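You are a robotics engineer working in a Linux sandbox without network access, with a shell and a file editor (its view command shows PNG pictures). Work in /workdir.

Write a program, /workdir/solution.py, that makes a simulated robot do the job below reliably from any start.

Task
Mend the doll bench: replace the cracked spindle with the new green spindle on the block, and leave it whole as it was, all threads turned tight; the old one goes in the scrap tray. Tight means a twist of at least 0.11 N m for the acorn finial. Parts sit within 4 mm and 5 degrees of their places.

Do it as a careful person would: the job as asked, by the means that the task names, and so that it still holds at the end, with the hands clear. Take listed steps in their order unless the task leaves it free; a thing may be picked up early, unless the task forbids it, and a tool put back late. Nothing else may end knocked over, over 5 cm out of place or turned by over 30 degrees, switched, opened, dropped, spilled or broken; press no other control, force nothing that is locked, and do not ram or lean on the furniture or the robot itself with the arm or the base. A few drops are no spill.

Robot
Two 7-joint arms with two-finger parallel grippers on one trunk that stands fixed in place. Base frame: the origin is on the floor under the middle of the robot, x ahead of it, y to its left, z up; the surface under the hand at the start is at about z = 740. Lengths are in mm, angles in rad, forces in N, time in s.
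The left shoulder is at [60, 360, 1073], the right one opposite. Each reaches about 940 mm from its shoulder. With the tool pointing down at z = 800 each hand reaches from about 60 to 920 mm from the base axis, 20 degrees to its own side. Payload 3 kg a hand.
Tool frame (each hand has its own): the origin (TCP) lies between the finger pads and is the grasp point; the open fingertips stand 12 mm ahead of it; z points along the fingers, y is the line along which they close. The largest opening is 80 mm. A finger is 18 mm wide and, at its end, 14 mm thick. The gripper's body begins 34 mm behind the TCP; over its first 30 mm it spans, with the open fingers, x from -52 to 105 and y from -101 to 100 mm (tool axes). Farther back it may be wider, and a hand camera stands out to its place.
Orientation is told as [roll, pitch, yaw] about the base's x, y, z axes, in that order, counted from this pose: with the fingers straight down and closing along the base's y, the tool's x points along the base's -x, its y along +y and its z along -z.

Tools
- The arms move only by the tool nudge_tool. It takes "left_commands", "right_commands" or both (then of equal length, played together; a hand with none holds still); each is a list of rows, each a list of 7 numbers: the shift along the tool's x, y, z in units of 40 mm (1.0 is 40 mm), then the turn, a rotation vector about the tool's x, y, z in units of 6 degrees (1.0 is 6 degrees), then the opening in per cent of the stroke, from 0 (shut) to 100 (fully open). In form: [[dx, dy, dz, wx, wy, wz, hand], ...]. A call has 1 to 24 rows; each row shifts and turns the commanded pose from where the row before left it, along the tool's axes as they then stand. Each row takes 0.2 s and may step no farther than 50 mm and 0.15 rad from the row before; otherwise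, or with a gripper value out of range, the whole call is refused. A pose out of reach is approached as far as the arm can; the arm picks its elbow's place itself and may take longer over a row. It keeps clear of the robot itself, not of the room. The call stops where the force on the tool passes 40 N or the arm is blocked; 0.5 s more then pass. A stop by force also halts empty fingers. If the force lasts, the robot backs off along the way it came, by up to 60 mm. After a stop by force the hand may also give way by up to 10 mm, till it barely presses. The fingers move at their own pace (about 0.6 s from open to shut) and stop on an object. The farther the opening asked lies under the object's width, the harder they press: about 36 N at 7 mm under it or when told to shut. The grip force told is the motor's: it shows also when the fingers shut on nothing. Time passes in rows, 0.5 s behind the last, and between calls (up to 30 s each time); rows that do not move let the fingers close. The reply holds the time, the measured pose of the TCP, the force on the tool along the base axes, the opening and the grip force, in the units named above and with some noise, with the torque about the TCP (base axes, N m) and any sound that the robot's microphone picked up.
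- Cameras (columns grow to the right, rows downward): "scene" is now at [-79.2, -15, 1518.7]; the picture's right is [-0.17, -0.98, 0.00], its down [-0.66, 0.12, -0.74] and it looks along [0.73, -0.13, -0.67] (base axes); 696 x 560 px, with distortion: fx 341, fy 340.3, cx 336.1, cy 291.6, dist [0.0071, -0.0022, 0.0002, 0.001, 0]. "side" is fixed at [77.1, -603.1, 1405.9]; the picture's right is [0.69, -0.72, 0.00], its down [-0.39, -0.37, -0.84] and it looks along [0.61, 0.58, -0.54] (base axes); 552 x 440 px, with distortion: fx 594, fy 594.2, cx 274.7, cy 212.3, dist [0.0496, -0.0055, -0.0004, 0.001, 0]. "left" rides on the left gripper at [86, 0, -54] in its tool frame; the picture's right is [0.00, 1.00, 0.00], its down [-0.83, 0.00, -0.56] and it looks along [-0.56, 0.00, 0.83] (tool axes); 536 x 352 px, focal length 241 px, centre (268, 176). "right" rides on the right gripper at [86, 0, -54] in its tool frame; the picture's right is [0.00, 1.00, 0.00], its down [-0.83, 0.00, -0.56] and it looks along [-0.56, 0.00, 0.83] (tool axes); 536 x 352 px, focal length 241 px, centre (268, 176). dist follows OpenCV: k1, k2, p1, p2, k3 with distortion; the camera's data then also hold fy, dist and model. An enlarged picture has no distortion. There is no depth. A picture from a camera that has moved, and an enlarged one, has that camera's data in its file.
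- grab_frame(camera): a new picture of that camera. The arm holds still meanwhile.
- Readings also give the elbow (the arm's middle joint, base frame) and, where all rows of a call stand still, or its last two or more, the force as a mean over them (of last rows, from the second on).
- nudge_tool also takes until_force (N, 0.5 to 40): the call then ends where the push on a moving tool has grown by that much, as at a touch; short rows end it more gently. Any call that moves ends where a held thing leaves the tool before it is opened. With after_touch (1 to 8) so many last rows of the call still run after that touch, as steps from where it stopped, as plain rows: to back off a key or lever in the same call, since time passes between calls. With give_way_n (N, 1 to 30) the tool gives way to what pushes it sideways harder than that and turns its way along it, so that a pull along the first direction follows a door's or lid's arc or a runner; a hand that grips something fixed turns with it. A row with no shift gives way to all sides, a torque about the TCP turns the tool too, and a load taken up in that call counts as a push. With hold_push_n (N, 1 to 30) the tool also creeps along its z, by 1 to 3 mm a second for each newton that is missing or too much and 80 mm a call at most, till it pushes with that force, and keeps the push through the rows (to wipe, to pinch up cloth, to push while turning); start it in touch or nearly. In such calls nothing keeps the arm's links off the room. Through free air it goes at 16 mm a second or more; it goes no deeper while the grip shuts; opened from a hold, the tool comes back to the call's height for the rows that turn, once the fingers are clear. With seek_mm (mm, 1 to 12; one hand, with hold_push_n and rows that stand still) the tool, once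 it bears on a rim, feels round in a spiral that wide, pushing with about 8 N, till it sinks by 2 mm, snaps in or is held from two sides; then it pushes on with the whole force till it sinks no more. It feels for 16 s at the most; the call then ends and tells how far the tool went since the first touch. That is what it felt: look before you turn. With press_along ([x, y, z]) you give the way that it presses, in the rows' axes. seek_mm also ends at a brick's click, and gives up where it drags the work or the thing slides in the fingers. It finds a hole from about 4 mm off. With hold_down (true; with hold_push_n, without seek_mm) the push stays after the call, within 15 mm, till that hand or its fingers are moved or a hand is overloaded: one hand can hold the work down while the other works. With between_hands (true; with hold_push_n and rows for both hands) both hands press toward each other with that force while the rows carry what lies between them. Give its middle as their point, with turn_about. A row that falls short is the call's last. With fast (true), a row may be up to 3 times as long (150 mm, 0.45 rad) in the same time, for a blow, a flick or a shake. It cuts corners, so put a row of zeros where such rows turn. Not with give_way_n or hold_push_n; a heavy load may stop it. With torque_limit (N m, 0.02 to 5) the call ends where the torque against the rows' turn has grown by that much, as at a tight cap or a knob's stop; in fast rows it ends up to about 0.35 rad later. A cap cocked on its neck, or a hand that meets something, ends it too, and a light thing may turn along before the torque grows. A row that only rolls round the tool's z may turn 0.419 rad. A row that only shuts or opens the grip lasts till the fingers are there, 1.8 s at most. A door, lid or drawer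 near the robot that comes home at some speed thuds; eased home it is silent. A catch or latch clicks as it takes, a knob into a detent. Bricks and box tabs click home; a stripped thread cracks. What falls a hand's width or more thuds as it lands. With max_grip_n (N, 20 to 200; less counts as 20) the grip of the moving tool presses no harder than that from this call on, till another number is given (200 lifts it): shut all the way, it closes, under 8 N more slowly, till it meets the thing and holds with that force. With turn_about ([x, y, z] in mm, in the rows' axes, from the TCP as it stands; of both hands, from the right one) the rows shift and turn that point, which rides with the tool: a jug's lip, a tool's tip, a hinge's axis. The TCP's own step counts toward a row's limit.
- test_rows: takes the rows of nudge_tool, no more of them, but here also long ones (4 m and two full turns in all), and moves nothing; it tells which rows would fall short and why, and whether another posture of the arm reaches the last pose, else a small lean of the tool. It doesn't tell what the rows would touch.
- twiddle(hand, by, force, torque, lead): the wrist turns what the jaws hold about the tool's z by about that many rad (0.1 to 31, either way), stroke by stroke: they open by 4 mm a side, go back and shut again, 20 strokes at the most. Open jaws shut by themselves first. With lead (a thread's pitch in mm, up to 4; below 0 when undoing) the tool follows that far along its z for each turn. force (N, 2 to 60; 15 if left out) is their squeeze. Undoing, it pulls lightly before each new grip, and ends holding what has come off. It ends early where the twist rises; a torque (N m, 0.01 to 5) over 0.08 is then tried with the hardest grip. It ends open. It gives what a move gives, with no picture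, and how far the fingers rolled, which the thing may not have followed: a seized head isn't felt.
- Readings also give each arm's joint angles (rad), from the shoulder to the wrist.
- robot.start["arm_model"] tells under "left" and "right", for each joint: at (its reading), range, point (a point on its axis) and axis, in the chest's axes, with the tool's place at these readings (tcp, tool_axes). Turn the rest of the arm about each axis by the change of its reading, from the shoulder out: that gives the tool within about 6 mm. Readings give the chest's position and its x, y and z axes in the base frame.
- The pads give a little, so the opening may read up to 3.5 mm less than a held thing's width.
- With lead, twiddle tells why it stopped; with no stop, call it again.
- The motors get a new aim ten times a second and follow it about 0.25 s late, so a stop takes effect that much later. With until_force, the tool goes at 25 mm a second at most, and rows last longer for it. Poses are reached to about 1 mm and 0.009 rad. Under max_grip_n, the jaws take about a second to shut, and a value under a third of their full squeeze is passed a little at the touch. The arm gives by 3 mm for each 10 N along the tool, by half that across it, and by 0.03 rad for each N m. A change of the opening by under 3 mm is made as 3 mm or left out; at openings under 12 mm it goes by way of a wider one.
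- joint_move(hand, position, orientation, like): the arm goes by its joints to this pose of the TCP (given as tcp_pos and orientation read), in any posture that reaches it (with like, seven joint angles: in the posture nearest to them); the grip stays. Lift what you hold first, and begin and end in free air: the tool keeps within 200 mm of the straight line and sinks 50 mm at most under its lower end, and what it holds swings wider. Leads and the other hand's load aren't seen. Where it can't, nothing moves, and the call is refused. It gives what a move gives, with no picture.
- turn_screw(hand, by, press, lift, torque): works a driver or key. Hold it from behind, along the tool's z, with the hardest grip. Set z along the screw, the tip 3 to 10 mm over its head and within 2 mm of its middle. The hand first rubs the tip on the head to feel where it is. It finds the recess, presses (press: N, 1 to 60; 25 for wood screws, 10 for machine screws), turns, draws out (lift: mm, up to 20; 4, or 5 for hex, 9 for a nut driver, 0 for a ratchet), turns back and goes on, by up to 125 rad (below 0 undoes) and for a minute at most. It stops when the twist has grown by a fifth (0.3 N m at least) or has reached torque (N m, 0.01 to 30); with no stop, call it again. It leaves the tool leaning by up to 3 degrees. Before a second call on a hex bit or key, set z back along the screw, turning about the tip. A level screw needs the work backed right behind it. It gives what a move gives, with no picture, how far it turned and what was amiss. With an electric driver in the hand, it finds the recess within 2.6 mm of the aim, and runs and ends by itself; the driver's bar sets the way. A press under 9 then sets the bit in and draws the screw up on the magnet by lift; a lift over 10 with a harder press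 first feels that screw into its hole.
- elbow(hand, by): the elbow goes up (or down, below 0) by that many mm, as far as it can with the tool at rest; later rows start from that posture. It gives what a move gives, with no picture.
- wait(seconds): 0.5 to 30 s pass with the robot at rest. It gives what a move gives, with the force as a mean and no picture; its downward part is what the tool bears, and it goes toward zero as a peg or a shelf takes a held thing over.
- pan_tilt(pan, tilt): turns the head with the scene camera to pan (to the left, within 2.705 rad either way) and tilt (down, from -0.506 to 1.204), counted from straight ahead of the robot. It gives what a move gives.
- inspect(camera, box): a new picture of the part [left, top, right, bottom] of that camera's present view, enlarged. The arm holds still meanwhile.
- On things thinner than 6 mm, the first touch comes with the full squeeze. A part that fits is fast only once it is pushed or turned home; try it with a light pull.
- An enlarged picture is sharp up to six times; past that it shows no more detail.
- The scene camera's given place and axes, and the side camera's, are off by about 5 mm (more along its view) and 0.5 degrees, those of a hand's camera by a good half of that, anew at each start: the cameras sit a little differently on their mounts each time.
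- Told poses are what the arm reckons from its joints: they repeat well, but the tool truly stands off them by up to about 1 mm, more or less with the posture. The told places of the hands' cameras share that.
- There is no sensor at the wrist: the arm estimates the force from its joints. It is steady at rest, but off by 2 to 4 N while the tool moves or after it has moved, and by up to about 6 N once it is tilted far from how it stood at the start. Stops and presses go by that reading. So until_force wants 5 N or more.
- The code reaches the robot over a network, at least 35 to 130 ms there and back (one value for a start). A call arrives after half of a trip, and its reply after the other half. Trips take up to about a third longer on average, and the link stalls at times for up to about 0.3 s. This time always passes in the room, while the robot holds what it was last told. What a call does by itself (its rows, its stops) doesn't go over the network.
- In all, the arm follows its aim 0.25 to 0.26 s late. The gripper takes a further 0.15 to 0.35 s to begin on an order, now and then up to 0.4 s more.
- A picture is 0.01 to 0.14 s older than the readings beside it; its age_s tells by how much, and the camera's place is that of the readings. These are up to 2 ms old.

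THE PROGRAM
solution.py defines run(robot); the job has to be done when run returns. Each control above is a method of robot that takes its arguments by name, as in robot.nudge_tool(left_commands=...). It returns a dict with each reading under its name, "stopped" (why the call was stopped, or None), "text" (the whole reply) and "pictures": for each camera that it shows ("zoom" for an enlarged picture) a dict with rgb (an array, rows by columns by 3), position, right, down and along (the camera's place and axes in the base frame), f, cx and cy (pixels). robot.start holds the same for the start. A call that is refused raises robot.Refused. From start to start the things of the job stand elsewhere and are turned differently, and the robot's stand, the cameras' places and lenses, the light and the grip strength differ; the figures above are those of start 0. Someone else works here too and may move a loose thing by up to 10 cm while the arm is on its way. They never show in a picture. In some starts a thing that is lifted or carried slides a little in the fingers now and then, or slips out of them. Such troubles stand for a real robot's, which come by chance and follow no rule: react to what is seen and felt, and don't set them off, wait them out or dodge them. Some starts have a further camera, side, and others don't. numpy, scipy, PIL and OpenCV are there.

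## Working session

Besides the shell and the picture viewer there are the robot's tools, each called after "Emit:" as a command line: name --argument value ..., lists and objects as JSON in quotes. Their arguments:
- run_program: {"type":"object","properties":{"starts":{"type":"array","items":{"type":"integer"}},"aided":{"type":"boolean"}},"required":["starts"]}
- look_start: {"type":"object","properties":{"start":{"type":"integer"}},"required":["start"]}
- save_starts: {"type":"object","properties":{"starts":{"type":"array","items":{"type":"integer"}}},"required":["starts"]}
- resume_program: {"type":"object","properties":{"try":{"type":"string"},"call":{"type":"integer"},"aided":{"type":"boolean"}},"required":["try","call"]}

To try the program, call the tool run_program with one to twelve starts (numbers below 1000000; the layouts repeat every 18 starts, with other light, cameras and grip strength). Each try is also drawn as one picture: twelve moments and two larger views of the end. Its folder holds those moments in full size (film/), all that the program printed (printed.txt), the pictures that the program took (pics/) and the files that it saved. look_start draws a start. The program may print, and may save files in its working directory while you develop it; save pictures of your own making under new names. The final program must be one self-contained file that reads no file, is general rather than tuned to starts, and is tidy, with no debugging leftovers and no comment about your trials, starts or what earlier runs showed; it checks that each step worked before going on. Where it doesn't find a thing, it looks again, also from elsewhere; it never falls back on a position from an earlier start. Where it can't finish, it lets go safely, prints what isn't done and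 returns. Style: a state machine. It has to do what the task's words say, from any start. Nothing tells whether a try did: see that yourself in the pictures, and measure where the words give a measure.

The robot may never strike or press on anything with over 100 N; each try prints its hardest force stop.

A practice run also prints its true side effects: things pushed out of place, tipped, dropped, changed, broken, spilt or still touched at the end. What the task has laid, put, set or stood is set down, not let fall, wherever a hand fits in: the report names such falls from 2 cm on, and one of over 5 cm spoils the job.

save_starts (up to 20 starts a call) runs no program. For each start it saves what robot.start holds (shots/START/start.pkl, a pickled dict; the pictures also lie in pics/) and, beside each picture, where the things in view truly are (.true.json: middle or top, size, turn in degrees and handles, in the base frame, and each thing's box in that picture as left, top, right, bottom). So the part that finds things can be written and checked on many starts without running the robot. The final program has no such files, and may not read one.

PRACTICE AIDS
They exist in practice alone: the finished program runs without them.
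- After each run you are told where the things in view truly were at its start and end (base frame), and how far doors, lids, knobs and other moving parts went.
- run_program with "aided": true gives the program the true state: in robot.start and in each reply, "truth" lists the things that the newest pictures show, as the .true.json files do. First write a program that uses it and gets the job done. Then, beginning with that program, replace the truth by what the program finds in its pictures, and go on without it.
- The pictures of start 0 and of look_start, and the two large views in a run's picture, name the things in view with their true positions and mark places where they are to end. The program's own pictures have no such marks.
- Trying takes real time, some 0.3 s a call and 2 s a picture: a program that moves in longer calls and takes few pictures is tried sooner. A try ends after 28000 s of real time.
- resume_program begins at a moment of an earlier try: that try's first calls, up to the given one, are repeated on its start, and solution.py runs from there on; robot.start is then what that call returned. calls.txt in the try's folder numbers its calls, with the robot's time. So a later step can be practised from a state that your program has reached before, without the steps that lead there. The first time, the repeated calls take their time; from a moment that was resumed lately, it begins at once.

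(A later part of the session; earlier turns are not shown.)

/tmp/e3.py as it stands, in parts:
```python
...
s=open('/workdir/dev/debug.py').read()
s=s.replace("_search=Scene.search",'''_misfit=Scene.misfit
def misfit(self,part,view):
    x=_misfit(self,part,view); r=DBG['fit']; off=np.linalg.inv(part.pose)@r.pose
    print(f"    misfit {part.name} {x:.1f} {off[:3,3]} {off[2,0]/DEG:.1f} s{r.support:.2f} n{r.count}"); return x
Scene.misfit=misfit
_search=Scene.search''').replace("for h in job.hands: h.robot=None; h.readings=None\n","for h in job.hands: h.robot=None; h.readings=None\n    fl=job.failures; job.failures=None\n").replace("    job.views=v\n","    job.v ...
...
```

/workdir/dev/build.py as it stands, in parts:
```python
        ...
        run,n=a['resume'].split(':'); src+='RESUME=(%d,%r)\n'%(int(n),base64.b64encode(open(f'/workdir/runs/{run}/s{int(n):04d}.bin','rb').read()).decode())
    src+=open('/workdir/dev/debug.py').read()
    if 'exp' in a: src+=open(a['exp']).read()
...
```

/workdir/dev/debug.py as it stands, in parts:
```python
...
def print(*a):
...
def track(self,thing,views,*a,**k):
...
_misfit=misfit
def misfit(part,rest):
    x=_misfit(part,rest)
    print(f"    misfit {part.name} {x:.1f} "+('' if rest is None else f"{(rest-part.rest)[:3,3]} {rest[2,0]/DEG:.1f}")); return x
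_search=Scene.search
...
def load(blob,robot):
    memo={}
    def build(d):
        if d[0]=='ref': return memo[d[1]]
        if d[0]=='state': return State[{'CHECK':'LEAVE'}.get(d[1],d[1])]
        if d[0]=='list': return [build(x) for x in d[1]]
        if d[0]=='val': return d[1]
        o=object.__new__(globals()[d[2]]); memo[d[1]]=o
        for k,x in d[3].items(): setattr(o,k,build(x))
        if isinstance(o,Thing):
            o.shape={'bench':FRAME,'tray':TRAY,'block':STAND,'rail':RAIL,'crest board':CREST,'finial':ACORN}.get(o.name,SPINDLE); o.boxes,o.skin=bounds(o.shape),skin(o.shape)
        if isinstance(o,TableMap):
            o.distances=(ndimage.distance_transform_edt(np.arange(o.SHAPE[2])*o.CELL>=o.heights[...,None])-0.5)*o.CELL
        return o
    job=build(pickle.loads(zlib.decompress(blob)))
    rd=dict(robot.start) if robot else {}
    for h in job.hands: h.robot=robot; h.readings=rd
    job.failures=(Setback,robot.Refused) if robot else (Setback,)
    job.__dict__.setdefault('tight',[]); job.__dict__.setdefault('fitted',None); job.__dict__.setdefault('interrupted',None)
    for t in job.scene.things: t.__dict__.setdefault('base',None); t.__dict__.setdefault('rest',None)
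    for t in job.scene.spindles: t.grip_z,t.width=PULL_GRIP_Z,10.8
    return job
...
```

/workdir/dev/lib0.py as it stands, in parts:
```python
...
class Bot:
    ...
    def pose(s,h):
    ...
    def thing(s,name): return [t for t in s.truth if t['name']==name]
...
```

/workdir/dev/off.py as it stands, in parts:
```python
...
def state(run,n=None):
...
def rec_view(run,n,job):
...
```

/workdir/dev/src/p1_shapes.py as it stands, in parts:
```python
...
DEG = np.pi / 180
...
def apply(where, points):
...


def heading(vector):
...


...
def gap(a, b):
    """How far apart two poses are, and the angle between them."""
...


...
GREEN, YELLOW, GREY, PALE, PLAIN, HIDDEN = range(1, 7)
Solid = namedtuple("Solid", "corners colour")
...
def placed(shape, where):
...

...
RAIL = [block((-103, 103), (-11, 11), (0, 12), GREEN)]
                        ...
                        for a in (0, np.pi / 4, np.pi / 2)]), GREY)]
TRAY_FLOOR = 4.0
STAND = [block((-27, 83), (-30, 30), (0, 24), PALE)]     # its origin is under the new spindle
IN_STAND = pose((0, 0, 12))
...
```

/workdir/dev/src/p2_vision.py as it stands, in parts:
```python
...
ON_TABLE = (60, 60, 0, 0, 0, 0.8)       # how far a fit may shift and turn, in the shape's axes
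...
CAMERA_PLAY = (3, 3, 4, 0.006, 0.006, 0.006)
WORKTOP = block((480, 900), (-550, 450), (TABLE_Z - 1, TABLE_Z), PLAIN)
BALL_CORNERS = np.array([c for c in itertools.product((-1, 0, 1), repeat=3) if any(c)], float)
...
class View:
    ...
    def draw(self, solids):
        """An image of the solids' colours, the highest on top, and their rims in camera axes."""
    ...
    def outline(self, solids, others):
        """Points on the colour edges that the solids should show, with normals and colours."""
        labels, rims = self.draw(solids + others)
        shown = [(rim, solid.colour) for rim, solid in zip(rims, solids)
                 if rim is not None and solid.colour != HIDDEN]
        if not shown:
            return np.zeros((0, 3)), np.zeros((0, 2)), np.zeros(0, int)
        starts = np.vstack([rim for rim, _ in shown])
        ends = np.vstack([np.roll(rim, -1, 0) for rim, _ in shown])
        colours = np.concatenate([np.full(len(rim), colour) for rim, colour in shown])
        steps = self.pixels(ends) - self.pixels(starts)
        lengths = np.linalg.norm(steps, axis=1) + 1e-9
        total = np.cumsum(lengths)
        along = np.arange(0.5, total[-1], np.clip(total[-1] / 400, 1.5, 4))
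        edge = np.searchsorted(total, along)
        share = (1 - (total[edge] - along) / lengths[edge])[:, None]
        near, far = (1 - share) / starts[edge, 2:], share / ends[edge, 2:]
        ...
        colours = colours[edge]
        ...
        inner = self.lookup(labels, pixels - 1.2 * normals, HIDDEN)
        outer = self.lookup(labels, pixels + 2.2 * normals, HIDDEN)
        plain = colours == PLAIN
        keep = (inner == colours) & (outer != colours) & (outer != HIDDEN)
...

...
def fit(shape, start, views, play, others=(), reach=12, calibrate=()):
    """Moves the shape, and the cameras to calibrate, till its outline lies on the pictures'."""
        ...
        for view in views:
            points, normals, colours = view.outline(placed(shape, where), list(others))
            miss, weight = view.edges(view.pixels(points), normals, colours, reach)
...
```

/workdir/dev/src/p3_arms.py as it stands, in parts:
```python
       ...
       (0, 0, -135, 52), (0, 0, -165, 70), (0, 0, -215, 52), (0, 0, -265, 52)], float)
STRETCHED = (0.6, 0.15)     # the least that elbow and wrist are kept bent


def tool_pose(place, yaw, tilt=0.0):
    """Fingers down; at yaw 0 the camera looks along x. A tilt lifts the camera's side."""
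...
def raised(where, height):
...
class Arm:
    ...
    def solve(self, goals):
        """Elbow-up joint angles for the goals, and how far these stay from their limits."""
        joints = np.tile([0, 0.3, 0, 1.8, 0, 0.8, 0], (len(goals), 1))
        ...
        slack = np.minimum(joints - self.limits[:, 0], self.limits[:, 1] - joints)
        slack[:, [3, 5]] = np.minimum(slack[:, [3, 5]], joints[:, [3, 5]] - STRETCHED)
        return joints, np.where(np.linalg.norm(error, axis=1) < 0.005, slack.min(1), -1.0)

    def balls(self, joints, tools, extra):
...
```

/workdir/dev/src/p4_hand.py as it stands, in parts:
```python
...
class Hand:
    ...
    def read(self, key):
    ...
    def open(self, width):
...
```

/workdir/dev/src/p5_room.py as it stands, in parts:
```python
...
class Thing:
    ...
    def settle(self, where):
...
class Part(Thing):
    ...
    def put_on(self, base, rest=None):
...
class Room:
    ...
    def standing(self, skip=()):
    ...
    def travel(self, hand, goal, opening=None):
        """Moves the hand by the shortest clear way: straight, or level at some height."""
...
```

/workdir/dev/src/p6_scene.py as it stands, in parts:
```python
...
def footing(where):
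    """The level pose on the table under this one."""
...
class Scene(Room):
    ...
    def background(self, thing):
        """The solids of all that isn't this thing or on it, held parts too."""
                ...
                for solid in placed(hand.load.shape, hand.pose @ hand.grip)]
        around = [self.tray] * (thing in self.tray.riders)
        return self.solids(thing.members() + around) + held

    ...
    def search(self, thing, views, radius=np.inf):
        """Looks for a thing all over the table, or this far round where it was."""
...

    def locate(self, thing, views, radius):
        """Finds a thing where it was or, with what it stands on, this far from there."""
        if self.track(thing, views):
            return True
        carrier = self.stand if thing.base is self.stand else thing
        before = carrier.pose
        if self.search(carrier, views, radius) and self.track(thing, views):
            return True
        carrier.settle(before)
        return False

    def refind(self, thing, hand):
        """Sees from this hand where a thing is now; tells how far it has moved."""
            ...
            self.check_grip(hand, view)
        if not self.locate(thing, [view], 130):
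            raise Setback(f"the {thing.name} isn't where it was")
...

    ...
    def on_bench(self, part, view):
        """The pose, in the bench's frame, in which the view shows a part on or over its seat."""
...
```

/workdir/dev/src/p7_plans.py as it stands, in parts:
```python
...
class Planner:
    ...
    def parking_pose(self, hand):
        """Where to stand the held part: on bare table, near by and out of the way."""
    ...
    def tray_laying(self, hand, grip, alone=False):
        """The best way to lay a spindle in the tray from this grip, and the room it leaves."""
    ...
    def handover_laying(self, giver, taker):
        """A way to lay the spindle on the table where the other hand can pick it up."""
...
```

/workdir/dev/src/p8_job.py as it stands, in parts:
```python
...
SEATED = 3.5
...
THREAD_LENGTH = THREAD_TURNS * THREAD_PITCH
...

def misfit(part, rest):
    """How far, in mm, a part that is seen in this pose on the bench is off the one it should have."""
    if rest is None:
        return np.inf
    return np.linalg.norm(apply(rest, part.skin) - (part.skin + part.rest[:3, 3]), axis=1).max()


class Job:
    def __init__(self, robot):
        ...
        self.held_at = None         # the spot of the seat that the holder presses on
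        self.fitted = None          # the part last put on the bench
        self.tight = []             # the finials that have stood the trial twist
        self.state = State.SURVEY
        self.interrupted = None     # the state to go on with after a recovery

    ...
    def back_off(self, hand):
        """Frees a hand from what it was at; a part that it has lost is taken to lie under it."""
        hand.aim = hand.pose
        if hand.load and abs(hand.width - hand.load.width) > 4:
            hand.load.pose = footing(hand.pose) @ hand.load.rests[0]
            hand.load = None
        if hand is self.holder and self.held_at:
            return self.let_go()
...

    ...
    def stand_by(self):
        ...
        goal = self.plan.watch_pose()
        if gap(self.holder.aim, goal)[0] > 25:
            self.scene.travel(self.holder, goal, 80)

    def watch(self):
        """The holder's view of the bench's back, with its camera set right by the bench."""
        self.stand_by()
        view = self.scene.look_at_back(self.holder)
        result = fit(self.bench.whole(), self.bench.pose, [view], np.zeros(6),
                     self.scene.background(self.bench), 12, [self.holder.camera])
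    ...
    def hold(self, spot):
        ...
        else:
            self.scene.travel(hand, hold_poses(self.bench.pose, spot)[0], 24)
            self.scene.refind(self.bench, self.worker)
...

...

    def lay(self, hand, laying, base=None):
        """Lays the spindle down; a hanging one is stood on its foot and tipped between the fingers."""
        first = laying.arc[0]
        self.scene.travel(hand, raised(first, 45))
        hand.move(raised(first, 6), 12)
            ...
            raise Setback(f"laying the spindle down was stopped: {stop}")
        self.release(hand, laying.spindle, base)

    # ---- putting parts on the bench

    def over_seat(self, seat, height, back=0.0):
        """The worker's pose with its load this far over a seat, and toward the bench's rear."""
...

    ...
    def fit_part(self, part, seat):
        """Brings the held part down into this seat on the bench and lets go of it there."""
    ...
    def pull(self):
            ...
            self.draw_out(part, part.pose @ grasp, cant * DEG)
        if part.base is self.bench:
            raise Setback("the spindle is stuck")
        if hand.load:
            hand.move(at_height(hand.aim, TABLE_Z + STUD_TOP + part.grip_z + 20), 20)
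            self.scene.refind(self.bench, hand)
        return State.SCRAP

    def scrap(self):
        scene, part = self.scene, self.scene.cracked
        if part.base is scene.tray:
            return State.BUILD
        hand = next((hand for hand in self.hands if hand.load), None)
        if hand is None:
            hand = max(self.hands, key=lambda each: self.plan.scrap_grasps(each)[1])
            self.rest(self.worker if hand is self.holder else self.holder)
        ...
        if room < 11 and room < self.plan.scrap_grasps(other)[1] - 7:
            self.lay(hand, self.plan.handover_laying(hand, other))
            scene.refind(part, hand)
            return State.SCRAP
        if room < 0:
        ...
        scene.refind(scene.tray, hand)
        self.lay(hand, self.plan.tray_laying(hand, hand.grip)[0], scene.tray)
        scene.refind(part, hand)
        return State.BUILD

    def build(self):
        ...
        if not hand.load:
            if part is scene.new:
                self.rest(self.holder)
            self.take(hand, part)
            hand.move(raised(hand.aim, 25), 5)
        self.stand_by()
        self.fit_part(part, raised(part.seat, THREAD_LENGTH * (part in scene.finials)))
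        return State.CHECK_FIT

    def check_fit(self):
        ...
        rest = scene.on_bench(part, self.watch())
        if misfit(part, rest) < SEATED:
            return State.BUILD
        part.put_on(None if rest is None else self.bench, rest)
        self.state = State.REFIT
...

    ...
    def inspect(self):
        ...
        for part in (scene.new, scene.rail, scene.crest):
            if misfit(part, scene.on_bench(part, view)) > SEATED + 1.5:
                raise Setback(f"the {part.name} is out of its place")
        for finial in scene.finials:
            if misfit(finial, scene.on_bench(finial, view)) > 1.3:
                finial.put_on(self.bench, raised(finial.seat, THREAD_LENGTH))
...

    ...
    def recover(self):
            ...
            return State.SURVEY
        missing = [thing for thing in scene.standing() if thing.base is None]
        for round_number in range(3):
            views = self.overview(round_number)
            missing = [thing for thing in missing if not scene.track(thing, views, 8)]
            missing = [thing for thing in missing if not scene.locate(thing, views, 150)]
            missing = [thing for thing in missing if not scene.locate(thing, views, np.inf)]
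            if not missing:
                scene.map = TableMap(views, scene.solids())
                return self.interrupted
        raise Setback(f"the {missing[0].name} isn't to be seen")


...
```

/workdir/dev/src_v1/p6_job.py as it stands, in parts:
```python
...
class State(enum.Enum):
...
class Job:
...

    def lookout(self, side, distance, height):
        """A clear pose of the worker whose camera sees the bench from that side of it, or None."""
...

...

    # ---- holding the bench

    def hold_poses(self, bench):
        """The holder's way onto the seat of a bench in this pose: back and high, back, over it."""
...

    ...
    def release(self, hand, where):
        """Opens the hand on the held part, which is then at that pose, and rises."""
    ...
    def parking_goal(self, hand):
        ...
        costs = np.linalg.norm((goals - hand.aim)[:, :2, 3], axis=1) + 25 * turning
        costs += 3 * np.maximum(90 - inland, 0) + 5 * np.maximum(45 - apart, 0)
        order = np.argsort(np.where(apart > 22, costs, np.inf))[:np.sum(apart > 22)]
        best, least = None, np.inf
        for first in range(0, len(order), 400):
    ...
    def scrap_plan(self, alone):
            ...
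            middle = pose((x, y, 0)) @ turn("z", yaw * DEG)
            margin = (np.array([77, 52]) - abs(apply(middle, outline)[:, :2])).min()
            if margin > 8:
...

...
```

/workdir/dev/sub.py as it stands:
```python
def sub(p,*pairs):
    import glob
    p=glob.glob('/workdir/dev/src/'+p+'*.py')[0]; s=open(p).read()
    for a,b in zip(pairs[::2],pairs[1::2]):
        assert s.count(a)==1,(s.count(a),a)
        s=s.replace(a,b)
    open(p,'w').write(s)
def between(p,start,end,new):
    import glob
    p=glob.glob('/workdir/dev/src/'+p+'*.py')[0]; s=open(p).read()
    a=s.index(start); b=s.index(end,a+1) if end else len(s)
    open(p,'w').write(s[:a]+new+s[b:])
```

View /workdir/pics/a.png

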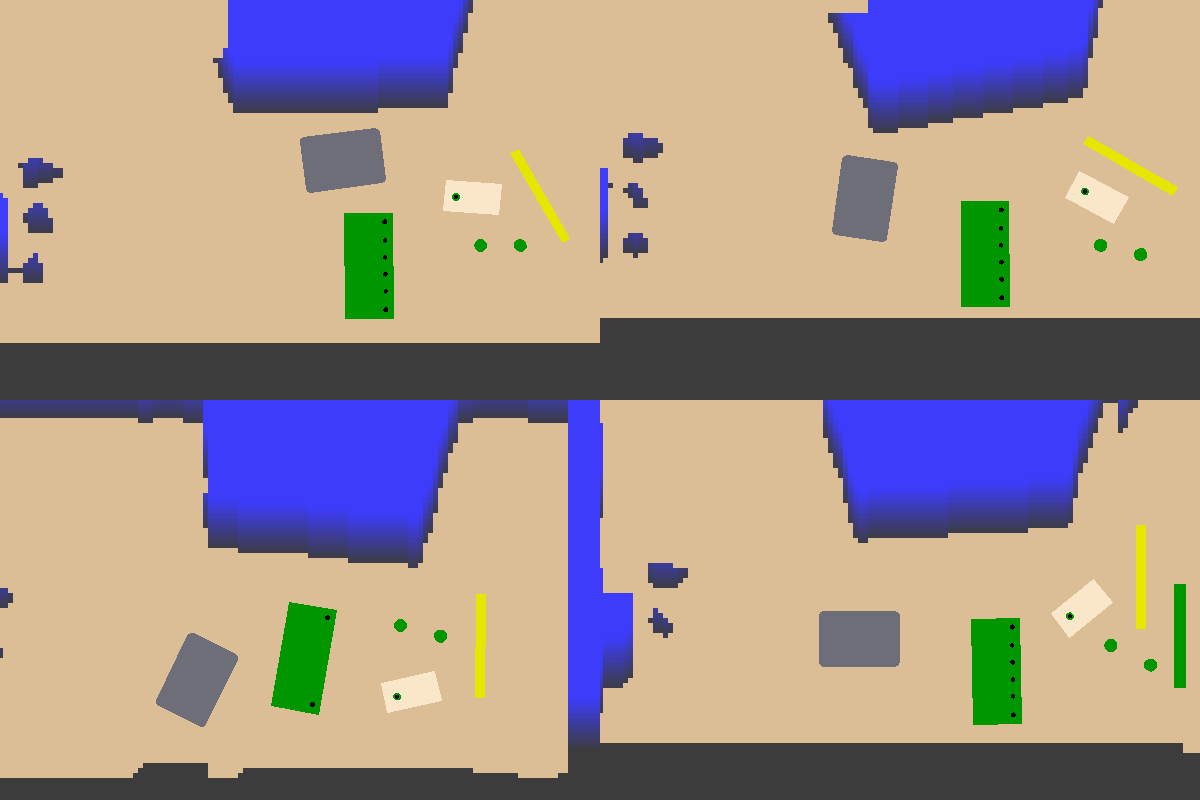

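```bash
cd /workdir; cat > /tmp/a.py <<'EOF'
exec(open('/workdir/dev/off.py').read())
for run,n in (('039_start1013',145),('039_start1015',136)):
    job=state(run,n); h=job.worker; m=job.scene.map
    print(run,'table y',m.spots[:,1].min(),'x',m.spots[:,0].min(), 'ymin at x=600..800',[m.spots[m.spots[:,0]==x][:,1].min() for x in (520,600,700,800)])
print(h.arm.limits)
for r in (350,400,450,500,550,600,650,700,750,780,800,820,840):
    g=tool_pose((60+r,-360,754),0)[None]; q,s=h.arm.solve(g); print(r,q[0].round(2),s.round(2))
EOF
python3 /tmp/a.py; python3 - <<'EOF'
import pickle,glob
EOF
```

```text
039_start1013 table y -730.0 x 450.0 ymin at x=600..800 [np.float64(-730.0), np.float64(-730.0), np.float64(-730.0), np.float64(-730.0)]
039_start1015 table y -730.0 x 480.0 ymin at x=600..800 [np.float64(-730.0), np.float64(-730.0), np.float64(-730.0), np.float64(-730.0)]
[[-2.86  2.86]
 [-1.73  1.73]
 [-2.86  2.86]
 [ 0.1   3.04]
 [-2.86  2.86]
 [-0.58  3.12]
 [-3.65  2.08]]
350 [-0.    0.33  0.    2.81 -0.   -0.   -0.  ] [-0.15]
400 [-0.    0.38  0.    2.67  0.    0.09 -0.  ] [-0.06]
450 [-0.    0.44  0.    2.51  0.    0.19 -0.  ] [0.04]
500 [-0.    0.51  0.    2.35  0.    0.28 -0.  ] [0.13]
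550 [-0.    0.59  0.    2.17  0.    0.37 -0.  ] [0.22]
600 [-0.    0.68  0.    1.98  0.    0.47 -0.  ] [0.32]
650 [-0.    0.79  0.    1.77  0.    0.58 -0.  ] [0.43]
700 [-0.    0.91  0.    1.52  0.    0.7  -0.  ] [0.55]
750 [-0.    1.08  0.    1.21  0.    0.86 -0.  ] [0.61]
780 [-0.    1.23  0.    0.92  0.    0.99 -0.  ] [0.32]
800 [-0.    1.47  0.    0.47  0.    1.2  -0.  ] [-0.13]
820 [-0.    1.7   0.    0.04  0.    1.39 -0.  ] [-1.]
840 [-0.    1.58  0.    0.25  0.    1.3  -0.  ] [-1.]
```

```bash
cd /workdir; python3 - <<'EOF'
import re,glob,json
rows=[]
for f in sorted(glob.glob('runs/*/log.txt')):
    seen=0
    for l in open(f):
        m=re.search(r' q(\[.*?\])',l)
        if m:
            try:q=json.loads(m.group(1))
            except: continue
            if len(q)==7 and q[5]<0.3:
                seen+=1
                if seen in(1,3,8): print(f[5:-8],re.sub(r' F\[.*? q',' q',l.strip())[:170])
EOF
```

```text
027_start1008 113 nudge r t272 n4 [540.6,-359.3,764.4] e[0.5,0.6,-0.1] y29.9 t-0.2 q[0.1,0.46,-0.07,2.42,0.13,0.26,-0.61]
027_start1008 115 nudge r t274 n1 [541.2,-359.4,756.0] e[1.1,0.5,0.2] y29.9 t-0.3 q[0.09,0.48,-0.07,2.41,0.13,0.24,-0.62]
027_start1009 29 nudge l t55 n15 [559.5,-80.5,944.6] e[-0.3,0.1,-0.4] y-79.8 t-63.9 q[2.61,-1.14,-1.86,2.21,0.11,-0.15,-1.4]
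027_start1009 32 nudge l t59 n4 [573.5,-159.2,845.4] e[-0.4,0.2,0.4] y-79.8 t-64.0 q[2.86,-1.56,-2.05,1.67,-1.51,-0.03,-0.1]
027_start1009 116 nudge r t291 n4 [500.9,-418.9,756.4] e[0.3,1.1,0.9] y-0.0 t0.1 q[0.15,0.44,-0.2,2.51,0.43,0.22,-0.46]
027_start1010 113 nudge r t280 n13 [458.5,-179.5,785.6] e[-1.1,0.5,0.0] y-0.2 t0.1 q[0.38,0.33,0.04,2.57,-0.06,0.24,0.47]
027_start1010 116 nudge r t283 n4 [458.8,-178.9,755.7] e[-0.8,1.1,0.8] y-0.2 t0.2 q[0.39,0.42,0.02,2.55,-0.07,0.18,0.48]
027_start1011 114 nudge r t272 n4 [559.2,-300.0,756.0] e[-0.2,0.4,0.5] y30.3 t-0.0 q[0.01,0.52,0.09,2.34,-0.13,0.29,-0.32]
038_start1011 295 nudge l t535 n4 [610.2,78.3,945.2] e[0.6,-0.4,0.2] y-70.9 t-64.1 q[2.31,-0.87,-1.81,2.2,1.31,0.13,-2.42]
038_start1011 298 nudge l t539 n4 [636.3,2.9,844.7] e[0.1,-0.0,-0.3] y-70.7 t-64.1 q[2.6,-1.26,-1.91,1.89,1.37,-0.05,-2.72]
038_start1011 380 nudge l t772 n4 [622.1,40.2,845.2] e[-0.4,-0.3,0.2] y-70.3 t-64.0 q[2.47,-1.29,-1.86,2.0,1.36,-0.08,-2.77]
```

```bash
cd /workdir; cat > /tmp/e1.py <<'EOF'
exec(open('/workdir/dev/sub.py').read())
sub('p3','''STRETCHED = (0.6, 0.15)     # the least that elbow and wrist are kept bent
''','',
'''        slack[:, [3, 5]] = np.minimum(slack[:, [3, 5]], joints[:, [3, 5]] - STRETCHED)
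        return joints, np.where(np.linalg.norm(error, axis=1) < 0.005, slack.min(1), -1.0)
''','''        elbow_bend = joints[:, 3] - 0.6
        wrist_bend = joints[:, 5] - np.where(abs(joints[:, 4]) > 0.3, 0.15, -0.17)
        slack = np.column_stack([slack, elbow_bend, wrist_bend]).min(1)
        return joints, np.where(np.linalg.norm(error, axis=1) < 0.005, slack, -1.0)
''',
'"""Elbow-up joint angles for the goals, and how far these stay from their limits."""',
'"""Elbow-up joint angles for the goals, and how far they are from limits and stretching."""')
sub('p2','''        labels, rims = self.draw(solids + others)
''','''        others = [Solid(solid.corners, solid.colour + FOREIGN) for solid in others]
        labels, rims = self.draw(solids + others)
''',
'''pixels + 2.2 * normals, HIDDEN)
''','''pixels + 2.2 * normals, HIDDEN) % FOREIGN
''',
'''WORKTOP =''','''FOREIGN = 8                             # added to the colours of things that aren't being fitted
WORKTOP =''',
'view.outline(placed(shape, where), list(others))','view.outline(placed(shape, where), others)')
sub('p7','''    def lookout(self, side''','''    def on_holders_side(self, poses):
        return (np.linalg.inv(self.scene.bench.pose) @ poses)[..., 1, 3] < -60

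    def lookout(self, side''',
'''        costs += 3 * np.maximum(90 - inland, 0) + 5 * np.maximum(45 - apart, 0)
''','''        costs += 3 * np.maximum(90 - inland, 0) + 5 * np.maximum(45 - apart, 0)
        costs += 600 * self.on_holders_side(poses)
''')
sub('p8','''def misfit(part, rest):
    """How far, in mm, a part that is seen in this pose on the bench is off the one it should have."""
    if rest is None:
        return np.inf
    return np.linalg.norm(apply(rest, part.skin) - (part.skin + part.rest[:3, 3]), axis=1).max()
''','''def misfit(part, seen, wanted):
    """How far, in mm, a part is seen from the pose it should have on the bench."""
    if seen is None:
        return np.inf
    return np.linalg.norm(apply(seen, part.skin) - apply(wanted, part.skin), axis=1).max()
''',
'''        if gap(self.holder.aim, goal)[0] > 25:
            self.scene.travel(self.holder, goal, 80)
''','''        if gap(self.holder.aim, goal)[0] > 25:
            self.bring_holder(goal, 80)

    def bring_holder(self, goal, opening):
        if self.plan.on_holders_side(self.worker.aim):
            self.rest(self.worker)
        self.scene.travel(self.holder, goal, opening)
''',
'self.scene.travel(hand, hold_poses(self.bench.pose, spot)[0], 24)','self.bring_holder(hold_poses(self.bench.pose, spot)[0], 24)',
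'''            if part is scene.new:
                self.rest(self.holder)
''','''            if part is scene.new or self.plan.on_holders_side(part.pose):
                self.rest(self.holder)
''',
'''        self.fit_part(part, raised(part.seat, THREAD_LENGTH * (part in scene.finials)))
''','''        self.fit_part(part, self.loose_seat(part))
''',
'''    def over_seat(self''','''    def loose_seat(self, part):
        return raised(part.seat, THREAD_LENGTH * (part in self.scene.finials))

    def over_seat(self''',
'''        if misfit(part, rest) < SEATED:
            return State.BUILD
''','''        if misfit(part, rest, self.loose_seat(part)) < SEATED:
            part.put_on(self.bench, self.loose_seat(part))
            return State.BUILD
''',
'misfit(part, scene.on_bench(part, view)) > SEATED + 1.5','misfit(part, scene.on_bench(part, view), part.seat) > SEATED + 1.5',
'misfit(finial, scene.on_bench(finial, view)) > 1.3','misfit(finial, scene.on_bench(finial, view), finial.seat) > 1.3',
'''        if part.base is scene.tray:
            return State.BUILD
        hand = next((hand for hand in self.hands if hand.load), None)
        if hand is None:
''','''        if part.base is self.bench:
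            return State.PULL
        hand = next((hand for hand in self.hands if hand.load), None)
        if hand is None:
            rest = np.linalg.inv(scene.tray.pose) @ part.pose
            if (abs(apply(rest, part.skin))[:, :2] < TRAY_SIZE).all():
                part.put_on(scene.tray, rest)
                return State.BUILD
''',
'''        self.lay(hand, self.plan.tray_laying(hand, hand.grip)[0], scene.tray)
        scene.refind(part, hand)
        return State.BUILD
''','''        self.lay(hand, self.plan.tray_laying(hand, hand.grip)[0])
        return State.SCRAP
''',
'''            self.lay(hand, self.plan.handover_laying(hand, other))
            scene.refind(part, hand)
''','''            self.lay(hand, self.plan.handover_laying(hand, other))
''',
'def lay(self, hand, laying, base=None):','def lay(self, hand, laying):',
'''        first = laying.arc[0]
''','''        part, first = hand.load, laying.arc[0]
''',
'''        self.release(hand, laying.spindle, base)
''','''        self.release(hand, laying.spindle)
        self.scene.refind(part, hand)
''',
'''    # ---- holding the bench
''','''    def has_fallen_home(self, part, views):
        """Tells whether a lost part has dropped into its place on the block or on the bench."""
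        scene, before = self.scene, part.pose
        if part is scene.new:
            part.put_on(scene.stand, IN_STAND)
            if scene.track(part, views, 8):
                return True
            part.put_on(None)
            part.pose = before
        rest = scene.on_bench(part, self.watch())
        if rest is None:
            return False
        part.put_on(self.bench, rest)
        if self.interrupted is State.BUILD:
            self.fitted, self.interrupted = part, State.CHECK_FIT
        return True

    def find_again(self, thing, views):
        return (isinstance(thing, Part) and self.has_fallen_home(thing, views)
                or any(self.scene.locate(thing, views, radius) for radius in (150, np.inf)))

    # ---- holding the bench
''',
'''            missing = [thing for thing in missing if not scene.locate(thing, views, 150)]
            missing = [thing for thing in missing if not scene.locate(thing, views, np.inf)]
''','''            missing = [thing for thing in missing if not self.find_again(thing, views)]
''')
sub('p6','around = [self.tray] * (thing in self.tray.riders)','around = [self.tray] * (thing is self.cracked)')
sub('p1','TRAY_FLOOR = 4.0\n','TRAY_SIZE = np.array([80, 55])      # half its length and width\nTRAY_FLOOR = 4.0\n')
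sub('p7','(np.array([77, 52]) - abs','(TRAY_SIZE - 3 - abs')
EOF
python3 /tmp/e1.py; python3 - <<'EOF'
p='/workdir/dev/debug.py'; s=open(p).read()
s=s.replace("def misfit(part,rest):\n    x=_misfit(part,rest)","def misfit(part,rest,wanted):\n    x=_misfit(part,rest,wanted)").replace("(rest-part.rest)","(rest-wanted)")
open(p,'w').write(s)
EOF
cat > /tmp/a.py <<'EOF'
exec(open('/workdir/dev/off.py').read())
ims=[]
for run,n in (('039_start1013',145),('039_start1015',136)):
    job=state(run,n); w=job.plan.parking_pose(job.worker); print(w[:3,3],heading(w[:3,0])/DEG)
run='039_start1012'; job=state(run,141)
vs=[rec_view(run,n,job)[0] for n in (151,152,153)]
sc=job.scene
print(sc.rail.pose[:3,3], sc.track(sc.rail,vs,8), sc.locate(sc.rail,vs,150), sc.locate(sc.rail,vs,np.inf), sc.rail.pose[:3,3])
EOF
python3 /tmp/a.py; python3 dev/build.py resume=039_start1012:141 rec=2 stop=scrap
```

```text
[ 560. -500.  740.] -90.00000000000001
[ 540. -460.  740.] 89.99999999999999
[ 607.7 -139.3  740. ] True False False [ 635.89 -132.21  740.  ]
```

```bash
cd /workdir; cat > /tmp/a.py <<'EOF'
exec(open('/workdir/dev/off.py').read())
run='039_start1012'; job=state(run,141)
rs=[rec_view(run,n,job) for n in (151,152,153)]; vs=[r[0] for r in rs]
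sc=job.scene
r=fit(RAIL,sc.rail.pose,vs,ON_TABLE,sc.background(sc.rail),8); print(r)
ims=[]
for v,rgb,_ in rs:
    p,n,c=v.outline(placed(RAIL,r.pose),sc.background(sc.rail)); p0,_,_=v.outline(placed(RAIL,r.pose),[]); print(len(p),len(p0))
EOF
python3 /tmp/a.py
```

```text
Fit(pose=array([[   0.98,    0.18,   -0.  ,  635.89],
       [  -0.18,    0.98,   -0.  , -132.21],
       [  -0.  ,    0.  ,    1.  ,  740.  ],
       [   0.  ,    0.  ,    0.  ,    1.  ]]), support=0.6195230618880265, count=63)
0 142
0 137
5 75
```

```bash
cd /workdir; cat > /tmp/e1.py <<'EOF'
exec(open('/workdir/dev/sub.py').read())
sub('p2','''        others = [Solid(solid.corners, solid.colour + FOREIGN) for solid in others]
''','',''' % FOREIGN
''','\n','''FOREIGN = 8                             # added to the colours of things that aren't being fitted
''','','view.outline(placed(shape, where), others)','view.outline(placed(shape, where), list(others))')
between('p6','    def locate(self','    def refind(self','''    def locate(self, thing, views, radius):
        """Finds a thing, with what it stands on, up to this far from where it was."""
        carrier = self.stand if thing.base is self.stand else thing
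        before = carrier.pose
        if self.search(carrier, views, radius) and self.track(thing, views):
            return True
        carrier.settle(before)
        return False

''')
sub('p6','if not self.locate(thing, [view], 130):','if not (self.track(thing, [view]) or self.locate(thing, [view], 130)):')
sub('p8','''        self.fitted = None          # the part last put on the bench
''','''        self.fitted = None          # the part last put on the bench
        self.lost = None            # a part that has left the jaws
''',
'''            hand.load.pose = footing(hand.pose) @ hand.load.rests[0]
            hand.load = None
''','''            self.lost, hand.load = hand.load, None
            self.lost.pose = footing(hand.pose)
''',
'a part that it has lost is taken to lie under it','a part that it has lost is looked for round there',
'''        missing = [thing for thing in scene.standing() if thing.base is None]
''','''        missing = [thing for thing in scene.standing([self.lost]) if thing.base is None]
''',
'''            if not missing:
                scene.map''','''            if self.lost and self.find_again(self.lost, views):
                self.lost = None
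            if not missing and not self.lost:
                scene.map''',
'''f"the {missing[0].name} isn't to be seen"''','''f"the {(self.lost or missing[0]).name} isn't to be seen"''')
EOF
python3 /tmp/e1.py; sed -i "s/job.__dict__.setdefault('tight',\[\]);/job.__dict__.setdefault('tight',[]); job.__dict__.setdefault('lost',None);/" dev/debug.py;  python3 dev/build.py resume=039_start1012:141 rec=2 stop=scrap
```

```text
(no output)
```

Emit:
resume_program --try "runs/039_start1012" --call 141 --aided true

```text
start 1012: the program ran to its end; ended at 398 s after 53 calls; force stops 0; side effects: doll seat is still touched; doll cracked is still touched; picture: runs/040_start1012/film.png
truly, at the start (base frame, mm): doll bench seat middle [595.0, -128.0, 841.0], turned -34.0 degrees; green spindle middle [571.0, -73.0, 857.0], turned -34.0 degrees; green spindle middle [599.0, -92.0, 857.0], turned -34.0 degrees; green spindle middle [539.0, -293.0, 806.0], turned -78.0 degrees; green spindle middle [655.0, -130.0, 857.0], turned -34.0 degrees; spindle rail middle [613.0, -101.0, 907.0], turned -34.0 degrees; yellow crest board middle [613.0, -101.0, 933.0], turned -34.0 degrees; acorn finial middle [541.0, -52.0, 946.0], turned -34.0 degrees; acorn finial middle [686.0, -151.0, 946.0], turned -34.0 degrees; cracked spindle middle [627.0, -111.0, 857.0], turned -34.0 degrees; doll scrap top [571.0, 107.0, 744.0], turned 154.0 degrees; block middle [545.0, -320.0, 752.0], turned -78.0 degrees; scrap tray middle [571.0, 107.0, 756.0], turned 154.0 degrees; leaflet middle [910.0, -135.0, 873.0], turned -95.0 degrees
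truly, at the end (base frame, mm): doll bench seat middle [613.0, -107.0, 841.0], turned 170.0 degrees; green spindle middle [658.0, -148.0, 857.0], turned 170.0 degrees; green spindle middle [624.0, -142.0, 857.0], turned 170.0 degrees; green spindle middle [539.0, -293.0, 806.0], turned -78.0 degrees; green spindle middle [557.0, -131.0, 857.0], turned 170.0 degrees; spindle rail middle [460.0, -220.0, 746.0], turned -90.0 degrees; yellow crest board middle [640.0, -460.0, 760.0], turned 180.0 degrees; acorn finial middle [680.0, -300.0, 756.0], turned 120.0 degrees; acorn finial middle [659.0, -381.0, 756.0], turned 159.0 degrees; cracked spindle middle [592.0, -135.0, 1014.0], turned 170.0 degrees; doll scrap top [571.0, 107.0, 744.0], turned 154.0 degrees; block middle [545.0, -320.0, 752.0], turned -78.0 degrees; scrap tray middle [571.0, 107.0, 756.0], turned 154.0 degrees; leaflet middle [910.0, -135.0, 873.0], turned -95.0 degrees
```

```bash
cd /workdir; python3 dev/build.py rec=3
```

```text
(no output)
```

Emit:
run_program --starts '[1016,1017,1018,1019,1020]' --aided true

```text
start 1016: the program ran to its end; ended at 805 s after 427 calls; force stops 0; side effects: none; picture: runs/041_start1016/film.png
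truly, at the start (base frame, mm): doll bench seat middle [737.0, -203.0, 841.0], turned -99.0 degrees; green spindle middle [777.0, -157.0, 857.0], turned -99.0 degrees; green spindle middle [772.0, -191.0, 857.0], turned -99.0 degrees; green spindle middle [789.0, -402.0, 806.0], turned -69.0 degrees; green spindle middle [762.0, -258.0, 857.0], turned -99.0 degrees; spindle rail middle [769.0, -207.0, 907.0], turned -99.0 degrees; yellow crest board middle [769.0, -207.0, 933.0], turned -99.0 degrees; acorn finial middle [782.0, -120.0, 946.0], turned -99.0 degrees; acorn finial middle [756.0, -294.0, 946.0], turned -99.0 degrees; cracked spindle middle [767.0, -224.0, 857.0], turned -99.0 degrees; doll scrap top [707.0, 141.0, 744.0], turned -121.0 degrees
truly, at the end (base frame, mm): doll bench seat middle [737.0, -202.0, 841.0], turned -99.0 degrees; green spindle middle [777.0, -156.0, 857.0], turned -99.0 degrees; green spindle middle [772.0, -190.0, 857.0], turned -99.0 degrees; green spindle middle [767.0, -224.0, 857.0], turned 151.0 degrees; green spindle middle [762.0, -257.0, 857.0], turned -99.0 degrees; spindle rail middle [769.0, -206.0, 907.0], turned -99.0 degrees; yellow crest board middle [769.0, -207.0, 933.0], turned -99.0 degrees; acorn finial middle [783.0, -120.0, 946.0], turned -41.0 degrees; acorn finial middle [756.0, -294.0, 946.0], turned -91.0 degrees; cracked spindle middle [719.0, 134.0, 750.0], turned -54.0 degrees; doll scrap top [712.0, 144.0, 744.0], turned -121.0 degrees
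truly, parts that move: kit box inner wall turns from 90 (shut) to 0 (open) degrees: -0 at the start, -0 to -0 on the way, -0 at the end
Trying to fit the new spindle, the rail, the crest board and the finials: the bench isn't where it was.
The bench is mended.

start 1017: the program ran to its end; ended at 539 s after 309 calls; force stops 1, the hardest at 40 N; side effects: none; picture: runs/041_start1017/film.png
truly, at the start (base frame, mm): doll bench seat middle [558.0, -110.0, 841.0], turned -121.0 degrees; green spindle middle [612.0, -83.0, 857.0], turned -121.0 degrees; green spindle middle [595.0, -112.0, 857.0], turned -121.0 degrees; green spindle middle [588.0, -417.0, 806.0], turned -102.0 degrees; green spindle middle [560.0, -170.0, 857.0], turned -121.0 degrees; spindle rail middle [586.0, -127.0, 907.0], turned -121.0 degrees; yellow crest board middle [586.0, -127.0, 933.0], turned -121.0 degrees; acorn finial middle [631.0, -51.0, 946.0], turned -121.0 degrees; acorn finial middle [541.0, -202.0, 946.0], turned -121.0 degrees; cracked spindle middle [577.0, -141.0, 857.0], turned -121.0 degrees; doll scrap top [625.0, 142.0, 744.0], turned -80.0 degrees; block middle [582.0, -445.0, 752.0], turned -102.0 degrees
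truly, at the end (base frame, mm): doll bench seat middle [542.0, -113.0, 841.0], turned -170.0 degrees; green spindle middle [598.0, -136.0, 857.0], turned -170.0 degrees; green spindle middle [565.0, -142.0, 857.0], turned -170.0 degrees; green spindle middle [531.0, -147.0, 857.0], turned -41.0 degrees; green spindle middle [498.0, -153.0, 857.0], turned -170.0 degrees; spindle rail middle [548.0, -144.0, 907.0], turned -170.0 degrees; yellow crest board middle [548.0, -145.0, 933.0], turned -170.0 degrees; acorn finial middle [574.0, -270.0, 756.0], turned 97.0 degrees; acorn finial middle [461.0, -160.0, 952.0], turned 104.0 degrees; cracked spindle middle [625.0, 142.0, 750.0], turned 7.0 degrees; doll scrap top [625.0, 149.0, 744.0], turned -80.0 degrees
truly, parts that move: kit box inner wall turns from 90 (shut) to 0 (open) degrees: -0 at the start, -0 to -0 on the way, -0 at the end
Trying to fit the new spindle, the rail, the crest board and the finials: the finial isn't where it was.
Trying to fit the new spindle, the rail, the crest board and the finials: the right hand has no room at [ 572. -271.  756.].
Trying to fit the new spindle, the rail, the crest board and the finials: the right hand has no room at [ 572. -272.  756.].
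Trying to fit the new spindle, the rail, the crest board and the finials: the right hand has no room at [ 572. -271.  756.].

start 1018: the program ran to its end; ended at 772 s after 412 calls; force stops 1, the hardest at 44 N; side effects: none; picture: runs/041_start1018/film.png
truly, at the start (base frame, mm): doll bench seat middle [597.0, -136.0, 841.0], turned -117.0 degrees; green spindle middle [649.0, -105.0, 857.0], turned -117.0 degrees; green spindle middle [634.0, -135.0, 857.0], turned -117.0 degrees; green spindle middle [509.0, -316.0, 806.0], turned -69.0 degrees; green spindle middle [603.0, -196.0, 857.0], turned -117.0 degrees; spindle rail middle [626.0, -150.0, 907.0], turned -117.0 degrees; yellow crest board middle [626.0, -150.0, 933.0], turned -117.0 degrees; acorn finial middle [666.0, -72.0, 946.0], turned -117.0 degrees; acorn finial middle [586.0, -229.0, 946.0], turned -117.0 degrees; cracked spindle middle [619.0, -165.0, 857.0], turned -117.0 degrees; doll scrap top [576.0, 99.0, 744.0], turned -48.0 degrees; block middle [519.0, -342.0, 752.0], turned -69.0 degrees; scrap tray middle [576.0, 99.0, 756.0], turned -48.0 degrees
truly, at the end (base frame, mm): doll bench seat middle [597.0, -134.0, 841.0], turned -117.0 degrees; green spindle middle [649.0, -104.0, 857.0], turned -117.0 degrees; green spindle middle [634.0, -134.0, 857.0], turned -117.0 degrees; green spindle middle [619.0, -164.0, 857.0], turned 12.0 degrees; green spindle middle [603.0, -194.0, 857.0], turned -117.0 degrees; spindle rail middle [626.0, -149.0, 907.0], turned -117.0 degrees; yellow crest board middle [626.0, -149.0, 933.0], turned -117.0 degrees; acorn finial middle [666.0, -71.0, 946.0], turned -66.0 degrees; acorn finial middle [586.0,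 -227.0, 946.0], turned -176.0 degrees; cracked spindle middle [578.0, 97.0, 750.0], turned -141.0 degrees; doll scrap top [579.0, 95.0, 744.0], turned -48.0 degrees; red jar middle [475.0, 520.0, 755.0], turned -90.0 degrees
The bench is mended.

start 1019: the program ran to its end; ended at 814 s after 411 calls; force stops 0; side effects: none; picture: runs/041_start1019/film.png
truly, at the start (base frame, mm): doll bench seat middle [659.0, -223.0, 841.0], turned -28.0 degrees; green spindle middle [628.0, -170.0, 857.0], turned -28.0 degrees; green spindle middle [658.0, -186.0, 857.0], turned -28.0 degrees; green spindle middle [814.0, -448.0, 806.0], turned -86.0 degrees; green spindle middle [719.0, -217.0, 857.0], turned -28.0 degrees; spindle rail middle [674.0, -194.0, 907.0], turned -28.0 degrees; yellow crest board middle [674.0, -194.0, 933.0], turned -28.0 degrees; acorn finial middle [596.0, -153.0, 946.0], turned -28.0 degrees; acorn finial middle [752.0, -234.0, 946.0], turned -28.0 degrees; cracked spindle middle [689.0, -202.0, 857.0], turned -28.0 degrees; doll scrap top [656.0, 133.0, 744.0], turned -114.0 degrees; scrap tray middle [656.0, 133.0, 756.0], turned -114.0 degrees
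truly, at the end (base frame, mm): doll bench seat middle [656.0, -224.0, 841.0], turned -28.0 degrees; green spindle middle [626.0, -171.0, 857.0], turned -28.0 degrees; green spindle middle [656.0, -187.0, 857.0], turned -28.0 degrees; green spindle middle [686.0, -203.0, 857.0], turned 33.0 degrees; green spindle middle [716.0, -219.0, 857.0], turned -28.0 degrees; spindle rail middle [671.0, -195.0, 907.0], turned -28.0 degrees; yellow crest board middle [671.0, -196.0, 933.0], turned -28.0 degrees; acorn finial middle [593.0, -154.0, 946.0], turned 53.0 degrees; acorn finial middle [749.0, -236.0, 946.0], turned -99.0 degrees; cracked spindle middle [657.0, 134.0, 750.0], turned 153.0 degrees; doll scrap top [658.0, 137.0, 744.0], turned -114.0 degrees
truly, parts that move: kit box inner wall turns from 90 (shut) to 0 (open) degrees: -0 at the start, -0 to -0 on the way, -0 at the end
The bench is mended.

start 1020: the program ran to its end; ended at 888 s after 455 calls; force stops 0; side effects: none; picture: runs/041_start1020/film.png
truly, at the start (base frame, mm): doll bench seat middle [676.0, -241.0, 841.0], turned -94.0 degrees; green spindle middle [712.0, -192.0, 857.0], turned -94.0 degrees; green spindle middle [709.0, -226.0, 857.0], turned -94.0 degrees; green spindle middle [669.0, -451.0, 806.0], turned -113.0 degrees; green spindle middle [704.0, -294.0, 857.0], turned -94.0 degrees; spindle rail middle [708.0, -243.0, 907.0], turned -94.0 degrees; yellow crest board middle [708.0, -243.0, 933.0], turned -94.0 degrees; acorn finial middle [714.0, -155.0, 946.0], turned -94.0 degrees; acorn finial middle [702.0, -331.0, 946.0], turned -94.0 degrees; cracked spindle middle [707.0, -260.0, 857.0], turned -94.0 degrees; doll scrap top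 [665.0, 1.0, 744.0], turned -87.0 degrees; scrap tray middle [665.0, 1.0, 756.0], turned -87.0 degrees; block middle [658.0, -477.0, 752.0], turned -113.0 degrees
truly, at the end (base frame, mm): doll bench seat middle [677.0, -239.0, 841.0], turned -95.0 degrees; green spindle middle [713.0, -191.0, 857.0], turned -95.0 degrees; green spindle middle [710.0, -225.0, 857.0], turned -95.0 degrees; green spindle middle [708.0, -258.0, 857.0], turned 30.0 degrees; green spindle middle [705.0, -292.0, 857.0], turned -95.0 degrees; spindle rail middle [709.0, -241.0, 907.0], turned -95.0 degrees; yellow crest board middle [709.0, -242.0, 933.0], turned -95.0 degrees; acorn finial middle [716.0, -154.0, 946.0], turned -13.0 degrees; acorn finial middle [702.0, -329.0, 946.0], turned -160.0 degrees; cracked spindle middle [664.0, 2.0, 750.0], turned 0.0 degrees; doll scrap top [665.0, 6.0, 744.0], turned -87.0 degrees
Trying to take off the finials, the crest board and the rail: the bench isn't where it was.
Trying to check the part last fitted: the bench isn't where it was.
The bench is mended.
```

```bash
cd /workdir; N=10 dev/sum.sh 041
```

```text
--- 041_start1016 == leave 426 t=801.5 cpu=18 grip 21 pulls 1 misfits 0.4 0.4 0.3 0.5 0.5 0.3 0.3 0.3 0.2 0.4 
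197: track bench ok=False s0.0 n237
197: search bench ok=False s0.1 
197:!! the bench isn't where it was.
206: ODD bench held=False believed [ 678. -185. 841.] truth doll bench s [676,-202,841] -175/0
--- 041_start1017 == recover 309 t=538.5 cpu=14 grip 34 pulls 1 misfits 1.0 0.2 0.3 0.4 
8: ODD block held=False believed [ 587. -451. 752.] truth block [582,-445,752] -102/0
8: ODD new spindle held=False believed [ 594. -424. 806.] truth green spindl [588,-417,806] -102/0
177: ODD tray held=False believed [625. 142. 756.] truth scrap tray [625,149,756] -80/0
188: ODD block held=False believed [ 587. -451. 752.] truth block [583,-444,752] -103/0
282: ODD finial held=False believed [ 480. -279. 755.] truth acorn finial [552,-272,756] 98/0
282: track finial ok=False s0.0 n91
282: search finial ok=False s0.0 
282:!! the finial isn't where it was.
290: ODD finial held=False believed [ 480. -279. 755.] truth acorn finial [574,-270,756] 97/0
292: track finial ok=False s0.0 n47
--- 041_start1018 == leave 411 t=769.2 cpu=15 grip 27 pulls 1 misfits 1.0 0.3 0.3 0.4 0.2 0.2 0.2 0.3 0.2 0.3 
378: ODD finial held=False believed [ 661. -203. 946.] truth acorn finial [659,-212,946] -141/0
--- 041_start1019 == leave 409 t=808.2 cpu=17 grip 27 pulls 1 misfits 0.5 0.3 0.3 0.2 0.2 0.3 0.1 0.2 0.1 0.2 
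8: ODD block held=False believed [ 820. -482. 752.] truth block [816,-476,752] -86/0
8: ODD new spindle held=False believed [ 819. -454. 806.] truth green spindl [814,-448,806] -86/0
189: ODD block held=False believed [ 820. -482. 752.] truth block [815,-476,752] -86/0
--- 041_start1020 == leave 453 t=883.8 cpu=18 grip 41 pulls 1 misfits 1.9 0.3 0.3 0.9 0.7 0.3 0.2 0.2 0.7 0.8 
131: track bench ok=False s0.4 n193
131: track bench ok=False s0.4 n192
131:!! the bench isn't where it was.
262: track bench ok=False s0.4 n202
262: track bench ok=False s0.4 n204
262:!! the bench isn't where it was.
```

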